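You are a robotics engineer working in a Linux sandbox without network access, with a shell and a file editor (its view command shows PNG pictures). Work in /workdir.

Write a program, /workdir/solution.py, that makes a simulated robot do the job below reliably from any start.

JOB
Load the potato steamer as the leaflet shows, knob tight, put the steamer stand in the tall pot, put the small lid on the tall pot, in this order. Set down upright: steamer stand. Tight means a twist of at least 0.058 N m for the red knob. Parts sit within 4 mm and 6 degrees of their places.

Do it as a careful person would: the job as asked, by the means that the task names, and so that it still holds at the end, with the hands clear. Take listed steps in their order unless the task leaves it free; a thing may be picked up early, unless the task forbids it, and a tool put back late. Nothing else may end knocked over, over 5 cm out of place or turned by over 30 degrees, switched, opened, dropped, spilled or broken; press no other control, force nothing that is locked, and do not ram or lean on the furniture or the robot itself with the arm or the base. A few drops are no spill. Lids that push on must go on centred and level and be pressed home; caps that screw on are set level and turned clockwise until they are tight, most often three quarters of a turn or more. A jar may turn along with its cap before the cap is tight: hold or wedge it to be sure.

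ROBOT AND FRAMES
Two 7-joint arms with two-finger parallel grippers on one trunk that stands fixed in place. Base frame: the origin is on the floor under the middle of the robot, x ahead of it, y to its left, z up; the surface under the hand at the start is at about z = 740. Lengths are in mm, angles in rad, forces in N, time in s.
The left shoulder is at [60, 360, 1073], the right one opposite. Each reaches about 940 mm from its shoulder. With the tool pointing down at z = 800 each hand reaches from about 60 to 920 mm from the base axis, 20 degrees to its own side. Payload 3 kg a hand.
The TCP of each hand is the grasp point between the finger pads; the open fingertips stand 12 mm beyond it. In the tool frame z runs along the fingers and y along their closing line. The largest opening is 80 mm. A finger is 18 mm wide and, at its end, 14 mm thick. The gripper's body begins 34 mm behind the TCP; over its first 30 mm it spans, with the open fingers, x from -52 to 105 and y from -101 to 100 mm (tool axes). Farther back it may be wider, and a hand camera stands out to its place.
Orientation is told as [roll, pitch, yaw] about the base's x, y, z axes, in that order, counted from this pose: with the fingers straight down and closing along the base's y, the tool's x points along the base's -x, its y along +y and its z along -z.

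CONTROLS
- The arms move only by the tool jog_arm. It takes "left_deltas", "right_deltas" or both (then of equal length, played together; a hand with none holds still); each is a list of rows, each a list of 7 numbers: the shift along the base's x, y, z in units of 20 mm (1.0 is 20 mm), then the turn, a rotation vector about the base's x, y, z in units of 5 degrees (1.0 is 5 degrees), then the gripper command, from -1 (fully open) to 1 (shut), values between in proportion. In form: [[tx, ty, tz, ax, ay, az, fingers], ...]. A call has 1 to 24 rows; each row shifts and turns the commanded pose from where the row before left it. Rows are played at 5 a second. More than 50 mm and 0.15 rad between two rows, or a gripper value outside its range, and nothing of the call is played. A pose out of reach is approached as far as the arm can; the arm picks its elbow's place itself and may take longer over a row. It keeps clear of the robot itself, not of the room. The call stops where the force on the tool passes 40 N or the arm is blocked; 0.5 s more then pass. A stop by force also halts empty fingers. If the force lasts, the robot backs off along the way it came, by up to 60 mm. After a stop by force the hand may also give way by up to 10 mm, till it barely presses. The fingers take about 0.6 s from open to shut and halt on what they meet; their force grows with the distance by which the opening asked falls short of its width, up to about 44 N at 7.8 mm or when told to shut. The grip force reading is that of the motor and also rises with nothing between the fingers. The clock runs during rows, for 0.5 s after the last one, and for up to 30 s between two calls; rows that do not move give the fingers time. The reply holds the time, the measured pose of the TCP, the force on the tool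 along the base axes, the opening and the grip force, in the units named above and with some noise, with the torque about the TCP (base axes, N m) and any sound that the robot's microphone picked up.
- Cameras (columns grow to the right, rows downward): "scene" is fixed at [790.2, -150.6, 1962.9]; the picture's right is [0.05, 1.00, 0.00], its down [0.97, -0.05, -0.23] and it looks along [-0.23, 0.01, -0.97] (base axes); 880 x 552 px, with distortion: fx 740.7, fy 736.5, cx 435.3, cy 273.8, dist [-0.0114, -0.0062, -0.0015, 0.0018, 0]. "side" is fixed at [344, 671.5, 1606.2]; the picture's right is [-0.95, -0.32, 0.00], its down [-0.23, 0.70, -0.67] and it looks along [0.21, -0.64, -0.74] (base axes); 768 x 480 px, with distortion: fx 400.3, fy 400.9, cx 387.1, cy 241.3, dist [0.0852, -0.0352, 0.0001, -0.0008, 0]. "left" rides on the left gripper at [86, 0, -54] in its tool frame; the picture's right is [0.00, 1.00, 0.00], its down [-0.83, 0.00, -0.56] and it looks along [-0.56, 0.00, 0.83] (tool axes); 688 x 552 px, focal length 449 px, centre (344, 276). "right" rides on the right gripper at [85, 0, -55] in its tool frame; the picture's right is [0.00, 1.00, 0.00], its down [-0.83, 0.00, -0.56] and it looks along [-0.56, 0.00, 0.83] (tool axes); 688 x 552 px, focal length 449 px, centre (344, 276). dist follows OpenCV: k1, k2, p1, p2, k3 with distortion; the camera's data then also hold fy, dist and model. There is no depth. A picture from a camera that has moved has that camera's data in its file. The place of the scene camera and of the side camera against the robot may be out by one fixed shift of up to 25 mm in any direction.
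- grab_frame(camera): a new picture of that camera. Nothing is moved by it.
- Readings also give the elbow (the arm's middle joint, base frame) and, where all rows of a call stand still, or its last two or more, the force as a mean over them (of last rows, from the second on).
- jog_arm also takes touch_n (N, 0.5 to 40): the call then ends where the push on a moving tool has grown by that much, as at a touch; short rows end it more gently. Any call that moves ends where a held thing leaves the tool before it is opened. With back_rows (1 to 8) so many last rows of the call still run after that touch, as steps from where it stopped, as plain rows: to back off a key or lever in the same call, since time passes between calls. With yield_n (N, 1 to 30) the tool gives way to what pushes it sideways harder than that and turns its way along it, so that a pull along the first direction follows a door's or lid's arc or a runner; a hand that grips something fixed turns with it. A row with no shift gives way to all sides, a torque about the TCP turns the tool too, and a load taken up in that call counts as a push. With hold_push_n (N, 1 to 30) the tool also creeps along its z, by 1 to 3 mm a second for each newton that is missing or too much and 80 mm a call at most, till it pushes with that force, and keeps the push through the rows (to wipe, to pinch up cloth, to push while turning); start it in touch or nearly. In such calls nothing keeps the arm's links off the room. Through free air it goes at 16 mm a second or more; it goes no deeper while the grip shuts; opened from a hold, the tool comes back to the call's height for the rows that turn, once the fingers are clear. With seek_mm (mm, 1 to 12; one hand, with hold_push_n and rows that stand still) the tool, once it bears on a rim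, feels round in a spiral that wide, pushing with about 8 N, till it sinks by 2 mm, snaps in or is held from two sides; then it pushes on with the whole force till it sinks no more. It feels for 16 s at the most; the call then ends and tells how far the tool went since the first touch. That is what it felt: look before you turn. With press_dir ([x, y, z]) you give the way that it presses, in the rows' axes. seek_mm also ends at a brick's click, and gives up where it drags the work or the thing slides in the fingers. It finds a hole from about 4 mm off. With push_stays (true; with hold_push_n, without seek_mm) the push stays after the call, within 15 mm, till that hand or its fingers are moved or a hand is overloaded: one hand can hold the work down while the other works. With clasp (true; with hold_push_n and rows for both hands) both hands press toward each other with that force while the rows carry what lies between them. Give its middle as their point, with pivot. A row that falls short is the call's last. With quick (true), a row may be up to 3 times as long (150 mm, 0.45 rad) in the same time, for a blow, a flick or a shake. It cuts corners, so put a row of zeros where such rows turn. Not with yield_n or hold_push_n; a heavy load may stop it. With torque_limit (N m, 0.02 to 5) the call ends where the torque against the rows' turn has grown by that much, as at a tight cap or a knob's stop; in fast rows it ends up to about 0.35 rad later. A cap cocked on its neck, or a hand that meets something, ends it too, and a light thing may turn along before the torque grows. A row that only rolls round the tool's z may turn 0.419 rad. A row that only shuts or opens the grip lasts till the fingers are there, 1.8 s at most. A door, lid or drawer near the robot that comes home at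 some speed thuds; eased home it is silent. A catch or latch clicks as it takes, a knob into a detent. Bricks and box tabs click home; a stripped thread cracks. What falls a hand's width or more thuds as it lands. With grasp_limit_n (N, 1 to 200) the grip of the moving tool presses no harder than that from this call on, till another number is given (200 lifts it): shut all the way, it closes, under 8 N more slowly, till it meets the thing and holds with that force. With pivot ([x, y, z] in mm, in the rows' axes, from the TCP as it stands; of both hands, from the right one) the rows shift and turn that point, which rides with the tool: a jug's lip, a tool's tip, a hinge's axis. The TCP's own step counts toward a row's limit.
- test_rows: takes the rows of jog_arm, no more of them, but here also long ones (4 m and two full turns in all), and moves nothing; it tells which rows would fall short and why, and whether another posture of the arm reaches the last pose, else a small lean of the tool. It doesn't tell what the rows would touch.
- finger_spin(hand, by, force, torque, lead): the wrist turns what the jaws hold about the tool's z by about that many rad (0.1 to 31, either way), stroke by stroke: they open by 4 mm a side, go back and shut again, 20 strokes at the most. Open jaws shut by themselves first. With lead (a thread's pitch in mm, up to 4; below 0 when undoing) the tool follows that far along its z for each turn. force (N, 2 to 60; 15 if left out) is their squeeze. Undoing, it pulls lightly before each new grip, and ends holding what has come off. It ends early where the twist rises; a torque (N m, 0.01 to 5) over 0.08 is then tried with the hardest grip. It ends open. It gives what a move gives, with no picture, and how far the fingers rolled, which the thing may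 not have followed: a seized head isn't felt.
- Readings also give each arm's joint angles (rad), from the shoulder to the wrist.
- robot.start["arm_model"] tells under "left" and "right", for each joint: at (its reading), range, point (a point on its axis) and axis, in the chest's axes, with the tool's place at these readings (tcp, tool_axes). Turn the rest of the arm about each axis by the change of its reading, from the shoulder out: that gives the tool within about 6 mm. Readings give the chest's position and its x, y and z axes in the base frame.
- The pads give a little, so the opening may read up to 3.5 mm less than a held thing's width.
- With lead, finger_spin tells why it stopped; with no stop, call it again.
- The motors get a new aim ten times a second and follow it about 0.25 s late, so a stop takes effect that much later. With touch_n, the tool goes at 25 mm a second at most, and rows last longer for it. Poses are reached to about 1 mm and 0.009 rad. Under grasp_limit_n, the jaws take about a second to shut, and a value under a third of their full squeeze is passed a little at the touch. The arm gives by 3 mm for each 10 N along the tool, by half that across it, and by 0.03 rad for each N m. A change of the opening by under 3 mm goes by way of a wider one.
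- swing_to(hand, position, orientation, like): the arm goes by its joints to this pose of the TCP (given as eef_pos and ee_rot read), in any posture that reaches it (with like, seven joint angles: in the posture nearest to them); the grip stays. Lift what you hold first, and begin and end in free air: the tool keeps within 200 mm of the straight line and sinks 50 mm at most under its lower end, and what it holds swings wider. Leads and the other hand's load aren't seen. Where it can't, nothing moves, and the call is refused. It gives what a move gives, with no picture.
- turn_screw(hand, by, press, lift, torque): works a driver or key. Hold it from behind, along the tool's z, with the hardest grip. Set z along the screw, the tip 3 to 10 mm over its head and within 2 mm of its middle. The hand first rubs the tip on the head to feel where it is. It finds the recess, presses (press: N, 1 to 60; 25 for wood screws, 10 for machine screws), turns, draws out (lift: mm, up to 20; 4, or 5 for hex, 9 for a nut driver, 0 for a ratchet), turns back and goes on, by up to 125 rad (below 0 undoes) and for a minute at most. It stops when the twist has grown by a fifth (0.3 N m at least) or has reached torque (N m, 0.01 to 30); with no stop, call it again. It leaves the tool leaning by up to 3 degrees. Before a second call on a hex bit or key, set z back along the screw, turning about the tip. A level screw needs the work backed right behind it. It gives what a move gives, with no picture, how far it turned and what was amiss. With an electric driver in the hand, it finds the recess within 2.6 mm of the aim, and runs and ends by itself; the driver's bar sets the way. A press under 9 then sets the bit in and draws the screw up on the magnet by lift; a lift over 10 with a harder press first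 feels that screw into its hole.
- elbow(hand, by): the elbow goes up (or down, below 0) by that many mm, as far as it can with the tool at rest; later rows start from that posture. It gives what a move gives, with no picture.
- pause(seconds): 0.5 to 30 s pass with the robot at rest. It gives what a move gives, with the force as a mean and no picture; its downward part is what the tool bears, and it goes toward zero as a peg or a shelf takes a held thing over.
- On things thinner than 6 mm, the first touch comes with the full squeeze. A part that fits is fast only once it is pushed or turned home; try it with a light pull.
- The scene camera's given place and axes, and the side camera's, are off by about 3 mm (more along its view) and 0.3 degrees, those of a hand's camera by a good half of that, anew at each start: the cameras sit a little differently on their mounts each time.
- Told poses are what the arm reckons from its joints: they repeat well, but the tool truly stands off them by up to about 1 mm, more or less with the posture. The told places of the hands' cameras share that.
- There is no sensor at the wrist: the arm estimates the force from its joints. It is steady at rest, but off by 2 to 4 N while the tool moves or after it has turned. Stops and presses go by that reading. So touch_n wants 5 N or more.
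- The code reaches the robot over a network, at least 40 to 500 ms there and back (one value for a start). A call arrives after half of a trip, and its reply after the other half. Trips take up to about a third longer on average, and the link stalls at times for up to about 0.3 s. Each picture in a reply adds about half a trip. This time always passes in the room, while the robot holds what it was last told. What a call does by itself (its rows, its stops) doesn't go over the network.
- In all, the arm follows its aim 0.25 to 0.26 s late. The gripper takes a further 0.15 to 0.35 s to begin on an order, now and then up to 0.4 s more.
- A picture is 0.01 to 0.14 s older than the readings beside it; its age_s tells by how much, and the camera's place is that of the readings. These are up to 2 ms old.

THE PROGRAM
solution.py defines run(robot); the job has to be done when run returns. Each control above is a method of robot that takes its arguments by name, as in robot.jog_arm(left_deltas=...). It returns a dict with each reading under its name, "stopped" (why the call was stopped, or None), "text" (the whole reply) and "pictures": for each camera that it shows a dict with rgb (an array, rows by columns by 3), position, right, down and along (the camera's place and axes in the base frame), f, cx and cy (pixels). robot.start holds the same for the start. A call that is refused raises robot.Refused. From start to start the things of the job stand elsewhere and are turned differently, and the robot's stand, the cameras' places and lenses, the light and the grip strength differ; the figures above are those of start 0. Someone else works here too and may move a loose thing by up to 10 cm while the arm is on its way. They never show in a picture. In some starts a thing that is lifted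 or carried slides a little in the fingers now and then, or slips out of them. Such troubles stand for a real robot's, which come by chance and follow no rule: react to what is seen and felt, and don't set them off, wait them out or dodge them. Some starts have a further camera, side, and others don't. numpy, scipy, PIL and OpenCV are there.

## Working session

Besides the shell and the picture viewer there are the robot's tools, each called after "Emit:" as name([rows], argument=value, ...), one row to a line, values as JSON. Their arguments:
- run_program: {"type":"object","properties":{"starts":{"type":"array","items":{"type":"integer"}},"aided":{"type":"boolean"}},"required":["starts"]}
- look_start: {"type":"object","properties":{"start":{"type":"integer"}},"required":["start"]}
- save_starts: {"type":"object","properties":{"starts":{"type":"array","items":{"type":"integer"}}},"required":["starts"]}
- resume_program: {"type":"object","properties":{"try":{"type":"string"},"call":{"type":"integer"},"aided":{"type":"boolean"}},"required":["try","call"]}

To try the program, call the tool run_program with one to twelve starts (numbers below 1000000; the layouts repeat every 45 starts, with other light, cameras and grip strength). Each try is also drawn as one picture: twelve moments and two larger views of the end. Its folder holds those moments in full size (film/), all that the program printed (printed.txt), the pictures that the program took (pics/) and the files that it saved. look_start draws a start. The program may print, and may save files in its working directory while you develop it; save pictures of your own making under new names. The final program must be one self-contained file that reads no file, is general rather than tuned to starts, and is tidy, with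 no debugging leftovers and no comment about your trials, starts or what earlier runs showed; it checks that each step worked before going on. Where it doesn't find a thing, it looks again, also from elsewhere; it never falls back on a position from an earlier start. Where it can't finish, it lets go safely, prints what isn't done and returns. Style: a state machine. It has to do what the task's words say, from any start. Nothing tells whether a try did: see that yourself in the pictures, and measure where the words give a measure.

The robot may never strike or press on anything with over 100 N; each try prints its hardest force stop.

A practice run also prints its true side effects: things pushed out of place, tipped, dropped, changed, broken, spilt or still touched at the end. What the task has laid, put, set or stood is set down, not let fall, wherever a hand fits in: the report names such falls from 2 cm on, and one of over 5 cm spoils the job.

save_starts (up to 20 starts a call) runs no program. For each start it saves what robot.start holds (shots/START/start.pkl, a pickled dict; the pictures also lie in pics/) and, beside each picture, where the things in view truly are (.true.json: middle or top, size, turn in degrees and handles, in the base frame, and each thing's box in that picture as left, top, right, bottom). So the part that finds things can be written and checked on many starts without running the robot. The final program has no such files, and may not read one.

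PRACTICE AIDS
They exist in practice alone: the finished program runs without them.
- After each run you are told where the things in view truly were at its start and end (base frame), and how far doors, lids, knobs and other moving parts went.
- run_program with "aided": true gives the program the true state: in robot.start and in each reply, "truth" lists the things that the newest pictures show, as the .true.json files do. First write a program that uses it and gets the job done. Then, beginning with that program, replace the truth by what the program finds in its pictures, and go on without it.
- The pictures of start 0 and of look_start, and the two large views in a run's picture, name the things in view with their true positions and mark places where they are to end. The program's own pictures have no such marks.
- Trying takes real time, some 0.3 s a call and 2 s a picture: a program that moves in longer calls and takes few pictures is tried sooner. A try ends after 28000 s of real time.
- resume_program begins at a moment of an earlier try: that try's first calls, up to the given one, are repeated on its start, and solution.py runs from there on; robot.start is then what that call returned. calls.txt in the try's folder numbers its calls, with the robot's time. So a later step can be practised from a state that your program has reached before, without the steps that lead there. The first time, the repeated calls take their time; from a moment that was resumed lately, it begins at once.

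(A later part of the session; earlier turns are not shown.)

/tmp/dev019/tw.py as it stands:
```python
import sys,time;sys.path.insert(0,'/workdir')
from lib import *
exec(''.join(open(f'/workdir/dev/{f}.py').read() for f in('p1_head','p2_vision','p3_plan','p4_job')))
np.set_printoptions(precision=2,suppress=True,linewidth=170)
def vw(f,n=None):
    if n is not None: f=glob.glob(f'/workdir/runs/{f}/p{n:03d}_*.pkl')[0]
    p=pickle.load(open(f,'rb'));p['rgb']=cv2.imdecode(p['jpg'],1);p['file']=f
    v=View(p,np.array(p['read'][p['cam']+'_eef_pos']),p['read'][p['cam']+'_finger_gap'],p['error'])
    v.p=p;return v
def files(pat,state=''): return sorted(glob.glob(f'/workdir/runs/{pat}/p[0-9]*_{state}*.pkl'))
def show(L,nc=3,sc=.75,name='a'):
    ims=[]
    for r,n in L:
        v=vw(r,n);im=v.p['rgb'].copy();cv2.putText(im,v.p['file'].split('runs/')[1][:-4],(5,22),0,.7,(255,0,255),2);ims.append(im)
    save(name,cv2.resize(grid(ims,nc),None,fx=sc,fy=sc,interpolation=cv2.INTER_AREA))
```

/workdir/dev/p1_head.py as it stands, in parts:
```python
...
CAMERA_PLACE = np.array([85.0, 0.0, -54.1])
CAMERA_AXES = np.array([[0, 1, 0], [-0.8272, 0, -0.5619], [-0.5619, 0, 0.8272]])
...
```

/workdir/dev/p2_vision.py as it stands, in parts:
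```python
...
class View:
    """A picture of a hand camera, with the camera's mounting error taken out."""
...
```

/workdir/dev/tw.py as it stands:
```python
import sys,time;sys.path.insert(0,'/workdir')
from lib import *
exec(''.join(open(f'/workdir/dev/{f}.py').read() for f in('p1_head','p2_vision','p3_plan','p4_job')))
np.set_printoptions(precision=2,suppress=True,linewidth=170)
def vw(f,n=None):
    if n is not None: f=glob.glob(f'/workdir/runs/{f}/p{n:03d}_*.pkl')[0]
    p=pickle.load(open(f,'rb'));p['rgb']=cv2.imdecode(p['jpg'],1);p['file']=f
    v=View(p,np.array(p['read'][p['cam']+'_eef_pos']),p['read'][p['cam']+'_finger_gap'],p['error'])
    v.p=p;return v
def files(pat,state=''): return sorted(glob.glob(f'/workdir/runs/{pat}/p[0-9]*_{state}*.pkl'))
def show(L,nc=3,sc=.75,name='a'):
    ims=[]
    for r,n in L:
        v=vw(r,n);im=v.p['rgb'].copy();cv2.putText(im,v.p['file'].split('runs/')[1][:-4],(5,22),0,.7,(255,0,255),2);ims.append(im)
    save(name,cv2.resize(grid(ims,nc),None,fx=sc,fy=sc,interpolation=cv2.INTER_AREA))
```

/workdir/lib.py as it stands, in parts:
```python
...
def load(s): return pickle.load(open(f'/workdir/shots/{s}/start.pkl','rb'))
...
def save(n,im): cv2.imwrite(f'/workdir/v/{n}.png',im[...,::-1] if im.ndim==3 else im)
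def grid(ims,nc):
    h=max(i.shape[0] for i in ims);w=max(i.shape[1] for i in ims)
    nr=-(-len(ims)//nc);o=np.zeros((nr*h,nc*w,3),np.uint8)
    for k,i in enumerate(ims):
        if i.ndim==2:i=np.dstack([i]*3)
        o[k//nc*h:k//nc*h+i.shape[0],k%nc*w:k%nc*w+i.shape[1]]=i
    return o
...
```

View /workdir/runs/046_start4595/film.png

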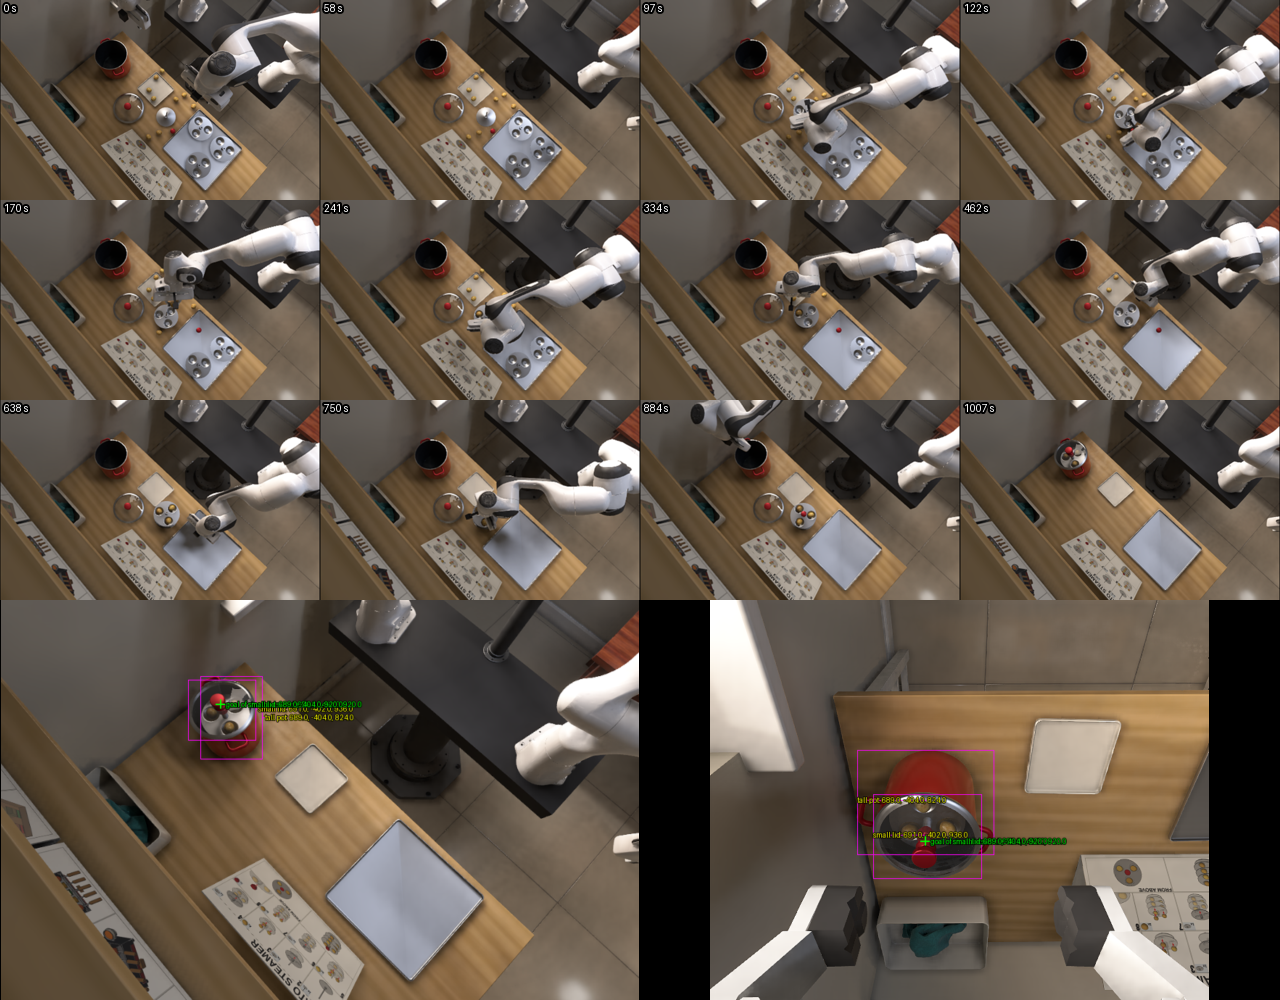

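```bash
cd /workdir; cat > dev/t60.py <<'E'
exec(open('/workdir/dev/tw.py').read())
def pv(f,gap=29):
    j=json.load(open(f[:-3]+'json')); j['rgb']=cv2.imread(f)[...,::-1].copy()
    ax=np.array([j[k] for k in('right','down','along')]); tool=ax.T@CAMERA_AXES
    return View(j,np.array(j['position'])-tool@CAMERA_PLACE,gap,np.zeros(6))
d='/workdir/runs/046_start4595/pics/'
ims=[pv(d+n+'_right.png').rgb for n in('502','506','514','520')]
save('a',grid(ims,2))
E
python dev/t60.py; sed -n 1,473p dev/p2_vision.py
```

```text
# ---------------------------------------------------------------------- seeing


def sample(image, pixels):
    """Bilinear values of an image at an array of (column, row)."""
    grid = np.asarray(pixels, np.float32)
    flat = grid.reshape(-1, grid.shape[-2] if grid.ndim > 1 else 1, 2)
    values = cv2.remap(image, flat, None, cv2.INTER_LINEAR, borderMode=cv2.BORDER_REPLICATE)
    return values.reshape(grid.shape[:-1] + image.shape[2:])


@dataclass(eq=False)
class Thing:
    """A sighting: the middle of a thing's foot (of a potato or knob: its middle)."""
    place: np.ndarray
    score: float = 0.0
    axes: np.ndarray = field(default_factory=lambda: np.eye(3))
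    eye: np.ndarray = None
    rims: np.ndarray = ()

    @property
    def yaw(self):
        return np.degrees(np.arctan2(self.axes[1, 0], self.axes[0, 0]))

    @property
    def slant(self):
        return np.degrees(np.arccos(np.clip(self.axes[2, 2], -1, 1)))

    @property
    def seen_twice(self):
        """One picture scores 1 at the most; the scores of pictures that agree are added up."""
        return self.score > 1

    def seen_from(self, tcp, tool):
        """The same thing in the tool's axes."""
        return Thing((self.place - tcp) @ tool, self.score, tool.T @ self.axes)

    def carried_by(self, tcp, tool):
        """A thing given in the tool's axes, back in the base frame."""
        return Thing(tcp + tool @ self.place, self.score, tool @ self.axes)

    def pose_to_be(self, place, yaw, hand_yaw):
        """The pose, near that yaw of the hand, that holds this thing level at a place and yaw."""
        tool = turn("z", yaw) @ self.axes.T
        angles = Rotation.from_matrix(tool * (-1, 1, -1)).as_euler("xyz", degrees=True)
        return np.r_[place - tool @ self.place, angles[:2], hand_yaw + wrap(angles[2] - hand_yaw)]


class View:
    """A picture of a hand camera, with the camera's mounting error taken out."""

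    def __init__(self, picture, tcp, gap, error):
        self.rgb = np.asarray(picture["rgb"])
        self.log = np.log(cv2.GaussianBlur(np.float32(self.rgb), (0, 0), 0.7) + 10)
        self.focal = picture["f"]
        self.centre = np.array([picture["cx"], picture["cy"]]) - 0.5
        self.told_axes = np.array([picture[k] for k in ("right", "down", "along")], float)
        self.tool = self.told_axes.T @ CAMERA_AXES
        self.told_eye = np.array(picture["position"], float)
        self.tcp, self.gap = tcp, gap
        self.sightings = {}
        self.correct(error)
        self.free = np.zeros(self.rgb.shape[:2], np.float32)
        self.free[2:-2, 2:-2] = 1
        for side in (-1, 1):
            self.hide([self.tcp + self.tool @ (x, side * (gap / 2 + y), z)
                       for x in (-10, 10) for y, z in ((-1.5, 12.5), (16, 12.5), (-1.5, -6), (30, -30), (0, -30))])

    def correct(self, error):
        """error: a shift (mm) and a turn about the TCP (mrad), both in the camera's axes."""
        twist = Rotation.from_rotvec(error[3:] @ self.told_axes / 1000).as_matrix()
        self.axes = self.told_axes @ twist.T
        self.eye = self.tcp + twist @ (self.told_eye - self.tcp + error[:3] @ self.told_axes)

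    def hide(self, points):
        """Leave out the part of the picture that these points span."""
        cv2.fillConvexPoly(self.free, cv2.convexHull(self.pixel(points).astype(np.int32)), 0)

    def pixel(self, points):
        local = (np.asarray(points, float) - self.eye) @ self.axes.T
        return self.centre + self.focal * local[..., :2] / np.maximum(local[..., 2:], 10)

    def ray(self, pixels):
        flat = (np.asarray(pixels, float) - self.centre) / self.focal
        return unit(flat @ self.axes[:2] + self.axes[2])

    def on_level(self, pixels, z):
        ray = self.ray(pixels)
        return self.eye + ray * (z - self.eye[2]) / np.minimum(ray[..., 2:], -0.01)

    def sees(self, points):
        return sample(self.free, self.pixel(points)) > 0.99

    def all(self, find, z):
        """What a finder makes out anywhere in the picture, on one level."""
        if (find, z) not in self.sightings:
            self.sightings[find, z] = find(self, self.on_level(self.centre, z), 420)
        return self.sightings[find, z]

    def plan(self, centre, reach, step):
        """The picture laid on the level plane through centre: points, colours, validity."""
        offsets = np.arange(-reach, reach + step / 2, step)
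        grid = np.stack(np.meshgrid(offsets, offsets, [0.0], indexing="ij"), -1)[:, :, 0] + centre
        pixels = self.pixel(grid)
        blur = 0.4 * step * self.focal / np.linalg.norm(centre - self.eye)
        return grid, sample(cv2.GaussianBlur(self.log, (0, 0), blur), pixels), sample(self.free, pixels) > 0.99

    def nearest_edges(self, image, pixels, normals, reach, rising=False):
        """Offset along each normal to the strongest edge within reach, and its strength."""
        steps = np.arange(-reach - 1, reach + 1.01, 0.25)
        profile = sample(image, pixels[:, None] + steps[:, None] * normals[:, None])
        change = profile[:, 8:] - profile[:, :-8]
        strength = np.maximum(change, 0) if rising else np.linalg.norm(change, axis=-1)
        steps = steps[4:-4]
        best = np.argmax(strength * np.exp(-0.3 * (steps / reach) ** 2), axis=1)
        return steps[best], strength[np.arange(len(best)), best]


def calibrate_on_pads(view):
    """The camera's shift and roll on its mount, from where the finger pads show."""
    along = np.linspace(0, 1, 12)[:, None, None]
    points = (PAD_EDGES[:, 0] * (1 - along) + PAD_EDGES[:, 1] * along).reshape(-1, 3)
    ahead = np.tile(unit(PAD_EDGES[:, 1] - PAD_EDGES[:, 0]), (len(along), 1))

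    def outline(x):
        view.correct(np.array([*x[:3], 0, 0, x[3]]))
        pixels, normals = [], []
        for side in (1, -1):
            a, b = (view.pixel(view.tcp + (p - (0, view.gap / 2, 0)) * (1, side, 1) @ view.tool.T)
                    for p in (points, points + ahead))
            pixels.append(a)
            normals.append(side * unit(b - a)[:, ::-1] * (1, -1))
        return np.vstack(pixels), np.vstack(normals)

    def contrast(x):
        pixels, normals = outline(x)
        rise = np.tanh(sample(grey, pixels + 3 * normals) - sample(grey, pixels - 3 * normals))
        return (rise.reshape(-1, len(PAD_EDGES)) @ PAD_EDGE_TRUST).sum()

    grey = view.log.mean(axis=2)
    span = np.arange(-6, 6.1, 0.75)
    x = max((np.array([a, b, c, 0]) for a, b, c in product(span, span, range(-8, 9, 2))), key=contrast)
    for reach in (5, 3, 2):
        pixels, normals = outline(x)
        offset, strength = view.nearest_edges(grey, pixels, normals, reach, rising=True)
        weight = strength / (strength + 0.15)

        def misfit(x):
            moved = ((outline(x)[0] - pixels) * normals).sum(axis=1)
            return np.r_[(moved - offset) * weight, x / 3]

        x = least_squares(misfit, x, loss="cauchy", f_scale=0.7).x
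    return np.array([*x[:3], 0, 0, x[3]])


class RingSearch:
    """How well circles on one level follow the edges of a picture, for each centre."""

    def __init__(self, view, centre, reach, step=1.5):
        self.step = step
        self.grid, self.colour, valid = view.plan(centre, reach + 100, step)
        self.valid = cv2.erode(valid.astype(np.float32), np.ones((3, 3), np.uint8))
        self.inside = apart(self.grid, centre) <= reach
        slope = (cv2.Sobel(self.colour, cv2.CV_32F, 0, 1) + 1j * cv2.Sobel(self.colour, cv2.CV_32F, 1, 0)) / 8
        self.edges = self.valid * (slope ** 2).mean(axis=2) / ((abs(slope) ** 2).mean(axis=2) + 0.02 ** 2)

    def offsets(self, radius):
        count = int(radius / self.step) + 3
        span = np.arange(-count, count + 1) * self.step
        return span[:, None] + 1j * span[None, :]

    @staticmethod
    def sweep(image, kernel):
        return cv2.filter2D(image.astype(np.float32), -1, kernel.astype(np.float32), borderType=cv2.BORDER_CONSTANT)

    def ring(self, radius):
        offsets = self.offsets(radius)
        band = np.exp(-0.5 * ((abs(offsets) - radius) / (0.6 * self.step)) ** 2)
        band /= band.sum()
        phase = 2 * np.angle(offsets)
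        match = self.sweep(self.edges.real, band * np.cos(phase)) + self.sweep(self.edges.imag, band * np.sin(phase))
        return match / np.maximum(self.sweep(self.valid, band), 0.65)

    def peaks(self, score, least, spacing):
        """Indices of the local maxima of a score, the best first."""
        score = np.where(self.inside, score, -1)
        top = (score == ndimage.maximum_filter(score, int(spacing / self.step))) & (score > least)
        return sorted(zip(*np.nonzero(top)), key=lambda index: -score[index])


def fit_rings(view, rings, thing, height_play=2.0, slant_play=1.0, reaches=(4, 2.5, 1.5)):
    """Refine the pose of a thing so that its circles lie on the edges of the picture."""
    points, ahead = [], []
    for x, y, z, radius in rings:
        angles = np.linspace(0, 360, int(20 + 1.5 * radius), endpoint=False)
        points.append((x, y, z) + radius * heading(angles))
        ahead.append(points[-1] + 0.1 * heading(angles + 90))
    points, ahead = np.vstack(points), np.vstack(ahead)
    play = np.array([30, 30, height_play, slant_play, slant_play, 10])

    def pose(x):
        return thing.place + x[:3], Rotation.from_rotvec(x[3:], degrees=True).as_matrix() @ thing.axes

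    def project(x, local):
        place, axes = pose(x)
        return view.pixel(place + local @ axes.T)

    x = np.zeros(6)
    for reach in reaches:
        pixels = project(x, points)
        normals = unit(project(x, ahead) - pixels)[:, ::-1] * (1, -1)
        offset, strength = view.nearest_edges(view.log, pixels, normals, reach)
        shown = sample(view.free, pixels) > 0.99
        weight = shown * strength / (strength + 0.1)

        def misfit(x):
            miss = ((project(x, points) - pixels) * normals).sum(axis=1) - offset
            return np.r_[0.5 * weight * miss / (1 + (2 * miss / reach) ** 2) ** 0.4, x / play]

        x = least_squares(misfit, x).x
    miss = ((project(x, points) - pixels) * normals).sum(axis=1) - offset
    score = (weight * (abs(miss) < 1)).sum() / max(shown.sum(), len(points) / 2)
    place, axes = pose(x)
    return Thing(place, score, axes, view.eye)


def ring_colour(view, centre, radii):
    """Median log colour on level circles round a point."""
    points = centre + np.multiply.outer(radii, heading(np.arange(0, 360, 10))).reshape(-1, 3)
    shown = view.sees(points)
    return np.median(sample(view.log, view.pixel(points[shown] if shown.any() else points)), axis=0)


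def warmth(log_colour):
    return log_colour[..., 0] - log_colour[..., 2]


def redness(log_colour):
    return log_colour[..., 0] - 1.4 * log_colour[..., 1] + 0.4 * log_colour[..., 2]


def find_plates(view, near, reach, least=0.5, play=3.0):
    """Plates that stand, hub up, with their foot at about the height of near."""
    search = RingSearch(view, near + PLATE_DISC * UP, reach)
    cups = search.ring(CUP_RADIUS)
    best, best_yaw = np.full(cups.shape, -9.0, np.float32), np.zeros(cups.shape)
    for yaw in np.arange(0, 120, 2.5):
        shifts = np.rint(CUP_CIRCLE * heading(yaw + CUP_ANGLES)[:, :2] / search.step).astype(int)
        total = sum(np.roll(cups, tuple(-shift), (0, 1)) for shift in shifts)
        best_yaw[total > best] = yaw
        best = np.maximum(best, total)
    score = 0.4 * search.ring(PLATE_RADIUS) + 0.2 * best
    plates = []
    for index in search.peaks(score, least, 160):
        guess = Thing(search.grid[index] - PLATE_DISC * UP, axes=turn("z", best_yaw[index]))
        plate = fit_rings(view, PLATE_RINGS + HUB_RINGS, guess, play, play)
        plates.append(replace(plate, score=score[index]))
    return plates


def find_bare_stand(view, near, reach):
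    """The stand without plates: a plain metal disc on the wood."""
    _, _, height, radius = STAND_RINGS[0]
    search = RingSearch(view, at_height(near, TABLE_Z + height), reach)
    score = search.ring(radius)
    found = []
    for index in search.peaks(score, 0.55, 80):
        centre = search.grid[index]
        inside, outside = ring_colour(view, centre, [35, 50]), ring_colour(view, centre, [66, 72])
        if warmth(outside) - warmth(inside) > 0.2:
            stand = fit_rings(view, STAND_RINGS, Thing(centre - height * UP), 0.7, 0.1)
            found.append(replace(stand, score=score[index]))
    return found


def find_stand(view, near, reach, tiers, least=0.4):
    """The stand with so many plates on it; it has the yaw of its top plate."""
    if not tiers:
        return find_bare_stand(view, near, reach)
    top = near + tier_foot(tiers) * UP
    return [replace(plate, place=at_height(plate.place, near[2]))
            for plate in find_plates(view, top, reach, least, 0.7) if abs(plate.place[2] - top[2]) < 7]


def find_full_stand(view, near, reach):
    return find_stand(view, near, reach, TIERS)


def find_pot(view, near, reach):
    """The open pot: a bright rim, whose edges lie a bead under its top, round a dark inside. Yaw: the handles'."""
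    (_, _, height, outer), (_, _, _, inner) = POT_RINGS
    search = RingSearch(view, at_height(near, TABLE_Z + height), reach)
    score = (search.ring(outer) + search.ring(inner)) / 2
    found = []
    for index in search.peaks(score, 0.5, 120):
        centre = search.grid[index]
        rim, inside = ring_colour(view, centre, [(outer + inner) / 2]), ring_colour(view, centre, [78, 84])
        if rim.mean() - inside.mean() > 0.5:
            pot = fit_rings(view, POT_RINGS, Thing(centre - height * UP), 0.7, 0.1, (2.5, 2, 1.5))
            middle = view.on_level(view.pixel(pot.place + height * UP), TABLE_Z + height - POT_BEAD)
            pot.place = at_height(middle, TABLE_Z)
            yaws = np.arange(0, 180, 5.0)
            bars = pot.place + HANDLE_HEIGHT * UP + HANDLE_REACH * heading(yaws[:, None] + (-10, 0, 10, 170, 180, 190))
            yaw = yaws[np.argmax(redness(sample(view.log, view.pixel(bars))).mean(axis=1))]
            found.append(replace(pot, score=score[index], axes=turn("z", yaw)))
    return found


def find_lid(view, near, reach):
    """The lid, with its foot at about the height of near: a steel band round a red knob."""
    (_, _, height, outer), (_, _, inner_height, inner) = LID_RINGS
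    search = RingSearch(view, near + height * UP, reach)
    score = (search.ring(outer) + RingSearch(view, near + inner_height * UP, reach).ring(inner)) / 2
    found = []
    for index in search.peaks(score, 0.35, 120):
        foot = search.grid[index] - height * UP
        if redness(ring_colour(view, foot + LID_KNOB_MIDDLE * UP, [17])) > 0.7:
            lid = fit_rings(view, LID_RINGS, Thing(foot), 3.0, 2.0)
            found.append(replace(lid, score=score[index]))
    return found


def find_knobs(view, near, reach, waist=KNOB_WIDTH / 4):
    """Round red patches of the knob's size, with their middle at the height of near. A waist parts two patches."""
    red = cv2.morphologyEx(np.uint8(redness(view.log) > KNOB_REDNESS), cv2.MORPH_CLOSE, np.ones((5, 5), np.uint8))
    neck = int(waist * view.focal / np.linalg.norm(near - view.eye)) | 1
    red = cv2.morphologyEx(red, cv2.MORPH_OPEN, cv2.getStructuringElement(cv2.MORPH_ELLIPSE, (neck, neck)))
    found = []
    for contour in cv2.findContours(red, cv2.RETR_EXTERNAL, cv2.CHAIN_APPROX_NONE)[0]:
        hull = cv2.convexHull(contour)
        if cv2.contourArea(contour) < max(150, 0.8 * cv2.contourArea(hull)):
            continue
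        rays = view.ray(hull[:, 0])
        sight = unit(rays.mean(axis=0))
        across = sight_axes(sight)
        flat = (rays / (rays @ sight)[:, None] @ across.T).astype(np.float32) * 1000
        moments = cv2.moments(flat)
        middle = sight + np.array([moments["m10"], moments["m01"]]) / moments["m00"] / 1000 @ across
        place = view.on_level(view.pixel(view.eye + 100 * middle), near[2])
        width = 2 * np.sqrt(moments["m00"] / np.pi) * np.linalg.norm(place - view.eye) / 1000
        roundness = moments["m00"] / (np.pi * cv2.minEnclosingCircle(flat)[1] ** 2)
        if abs(width - KNOB_WIDTH - 0.5) < 4.5 and roundness > 0.7 and apart(place, near) <= reach:
            found.append(Thing(place, roundness, eye=view.eye))
    return sorted(found, key=lambda knob: -knob.score)


def knob_top(view, middle):
    """Where the knob's top points. From above, its neck shows if it is on its side, its hole if it is on its head."""
    def outline(place, axes, size=1.0):
        mask = np.zeros(view.free.shape, np.uint8)
        for part in KNOB_PARTS:
            points = np.vstack([drum(place, size * radius, [size * height], axes) for height, radius in part])
            cv2.fillConvexPoly(mask, cv2.convexHull(np.rint(view.pixel(points)).astype(np.int32)), 1)
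        return mask > 0

    def overlap(axes):
        shift = np.argwhere(red).mean(axis=0) - np.argwhere(outline(middle, axes)).mean(axis=0)
        mask = outline(view.on_level(view.pixel(middle) + shift[::-1], middle[2]), axes)
        return (mask & red).sum() / (mask | red).sum()

    red = ndimage.binary_fill_holes((redness(view.log) > KNOB_REDNESS) & outline(middle, np.eye(3), 1.5))
    sideways = max((turn("yz", (90, yaw)) for yaw in range(0, 360, 10)), key=overlap)
    if overlap(sideways) > max(overlap(np.eye(3)), overlap(turn("y", 180))) + 0.01:
        return sideways[:, 2]
    hole, face = (ring_colour(view, middle + 12 * UP, [radius])[0] for radius in (1, 6))
    return -UP if face - hole > 0.6 else UP


def knob_on_rod(view, stand):
    return redness(ring_colour(view, stand.place + ROD_TOP * UP, [8, 11])) > KNOB_REDNESS / 2


def sight_axes(sight):
    """Two unit vectors across a line of sight (or across each of many)."""
    first = unit(np.cross(sight, (0.6, 0.8, 0.0)))
    return np.stack([first, np.cross(sight, first)], axis=-2)


def yellowness(view):
    smooth = cv2.GaussianBlur(np.float32(view.rgb), (0, 0), 1.0)
    return np.log(np.maximum(0.3 * smooth[..., 0] + 0.7 * smooth[..., 1] - smooth[..., 2], 0) + 15)


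def fit_potato(view, guess, yellow):
    """Fit an ellipse to a potato's outline. Gives its middle, at the distance of the guess."""
    angles = np.radians(np.arange(0, 360, 7.5))
    shape = np.stack([np.cos(angles), np.sin(angles), np.ones_like(angles), np.cos(2 * angles), np.sin(2 * angles)], 1)
    spokes = shape[:, :2] @ sight_axes(unit(guess - view.eye))
    stiffness = np.diag([0.05, 0.05, 0.7, 0.7, 0.7])
    x = np.zeros(5)
    for reach in (3.5, 2.5, 1.5):
        middle = guess + x[:2] @ spokes[[0, len(angles) // 4]]
        points = middle + (POTATO_RADIUS + shape[:, 2:] @ x[2:])[:, None] * spokes
        pixels = view.pixel(points)
        inward = view.pixel(points - spokes) - pixels
        scale = np.linalg.norm(inward, axis=1)
        offset, strength = view.nearest_edges(yellow, pixels, unit(inward), np.ceil(reach * scale.mean()), rising=True)
        shown = sample(view.free, pixels) > 0.99
        wanted = shape @ x - offset / scale
        for _ in range(4):
            weight = shown * strength / (strength + 0.08) / np.hypot(1, 2 * (wanted - shape @ x) / reach)
            x = np.linalg.lstsq(np.vstack([shape * weight[:, None], stiffness]),
                                np.r_[wanted * weight, np.zeros(5)], rcond=None)[0]
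    agree = shown * strength / (strength + 0.04) * (abs(wanted - shape @ x) < 0.8)
    plausible = abs(x[2]) < 2.6 and np.hypot(x[3], x[4]) < 2.6
    score = plausible * agree.sum() / max(shown.sum(), len(angles) / 3)
    return Thing(guess + x[:2] @ spokes[[0, len(angles) // 4]], score, eye=view.eye)


def find_potatoes(view, near, reach, least=0.62):
    """Round patches, yellower than all round them, with their middle at the height of near."""
    yellow = yellowness(view)
    grid, _, valid = view.plan(near, reach, 2.5)
    across = sight_axes(unit(grid - view.eye))
    pixels = view.pixel(grid)
    first, second = (view.pixel(grid + across[..., k, :]) - pixels for k in (0, 1))
    soft = cv2.GaussianBlur(yellow, (0, 0), view.focal / np.linalg.norm(near - view.eye))
    drops = []
    for angle in np.radians(np.arange(0, 360, 22.5)):
        spoke = np.cos(angle) * first + np.sin(angle) * second
        outside = np.minimum(sample(soft, pixels + 16 * spoke), sample(soft, pixels + 19 * spoke))
        drops.append(np.tanh(3 * (sample(soft, pixels + 11 * spoke) - outside)))
    score = np.where(valid & (apart(grid, near) <= reach), np.sort(drops, axis=0)[:12].mean(axis=0), -1)
    found = []
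    for index in zip(*np.nonzero((score == ndimage.maximum_filter(score, 13)) & (score > 0.15))):
        potato = fit_potato(view, grid[index], yellow)
        potato.place = view.on_level(view.pixel(potato.place), near[2])
        colour = ring_colour(view, potato.place, [3, 6, 9])
        if potato.score > least and colour[1] - colour[2] > 0.3 and redness(colour) < 0.25:
            found.append(potato)
    return sorted(found, key=lambda potato: -potato.score)


def read_cups(view, stand, tiers):
    """For each cup of the top plate: its seat, and the potato in it or None."""
    foot = stand.place + tier_foot(tiers) * UP
    metal = ring_colour(view, foot + PLATE_DISC * UP, [PLATE_RADIUS - 4])
    yellow = yellowness(view)
    cups = []
    for seat in foot + CUP_SEAT * UP + CUP_CIRCLE * heading(stand.yaw + CUP_ANGLES):
        potato = None
        if warmth(ring_colour(view, seat, [4, 8, 11])) - warmth(metal) > 0.4:
            potato = fit_potato(view, fit_potato(view, seat, yellow).place, yellow)
            potato.place = view.on_level(view.pixel(potato.place), seat[2])
        cups.append((seat, potato))
    return cups


def wood_warmth(view):
    """The warmth of colour that parts the wooden table from the trays."""
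    levels = (np.clip(warmth(view.log), -0.2, 1.2) * 150 + 30).astype(np.uint8)
    return cv2.threshold(levels, 0, 1, cv2.THRESH_OTSU)[0] / 150 - 0.2


def covered_ground(view, near, reach, wood):
    """Points of the table at which something other than its wood shows."""
    grid, colour, valid = view.plan(at_height(near, TABLE_Z), reach, 4.0)
    return grid[ndimage.binary_opening(valid & (warmth(colour) < wood), iterations=2)]


def read_ground(view, middle, wood):
    """Height of the ground under a small thing, and posts round it where a tray's rim may be."""
    grid, colour, valid = view.plan(at_height(middle, TABLE_Z + TRAY_RIM), 60, 3.0)
    aside = np.linalg.norm(np.cross(unit(grid - view.eye), middle - view.eye), axis=-1)
    tray = warmth(colour) < wood
    valid &= aside > POTATO_RADIUS + 3
    close = valid & (aside < POTATO_RADIUS + 8)
    on_tray = 2 * (tray & close).sum() > close.sum()
    other = ndimage.binary_opening(valid & (tray != on_tray))
    rim = grid[other & ~ndimage.binary_erosion(other) & (apart(grid, middle) < 52)]
    return TABLE_Z + on_tray * TRAY_FLOOR, [(x, y, 5 if on_tray else 2, z, 0) for x, y, z in rim]
```

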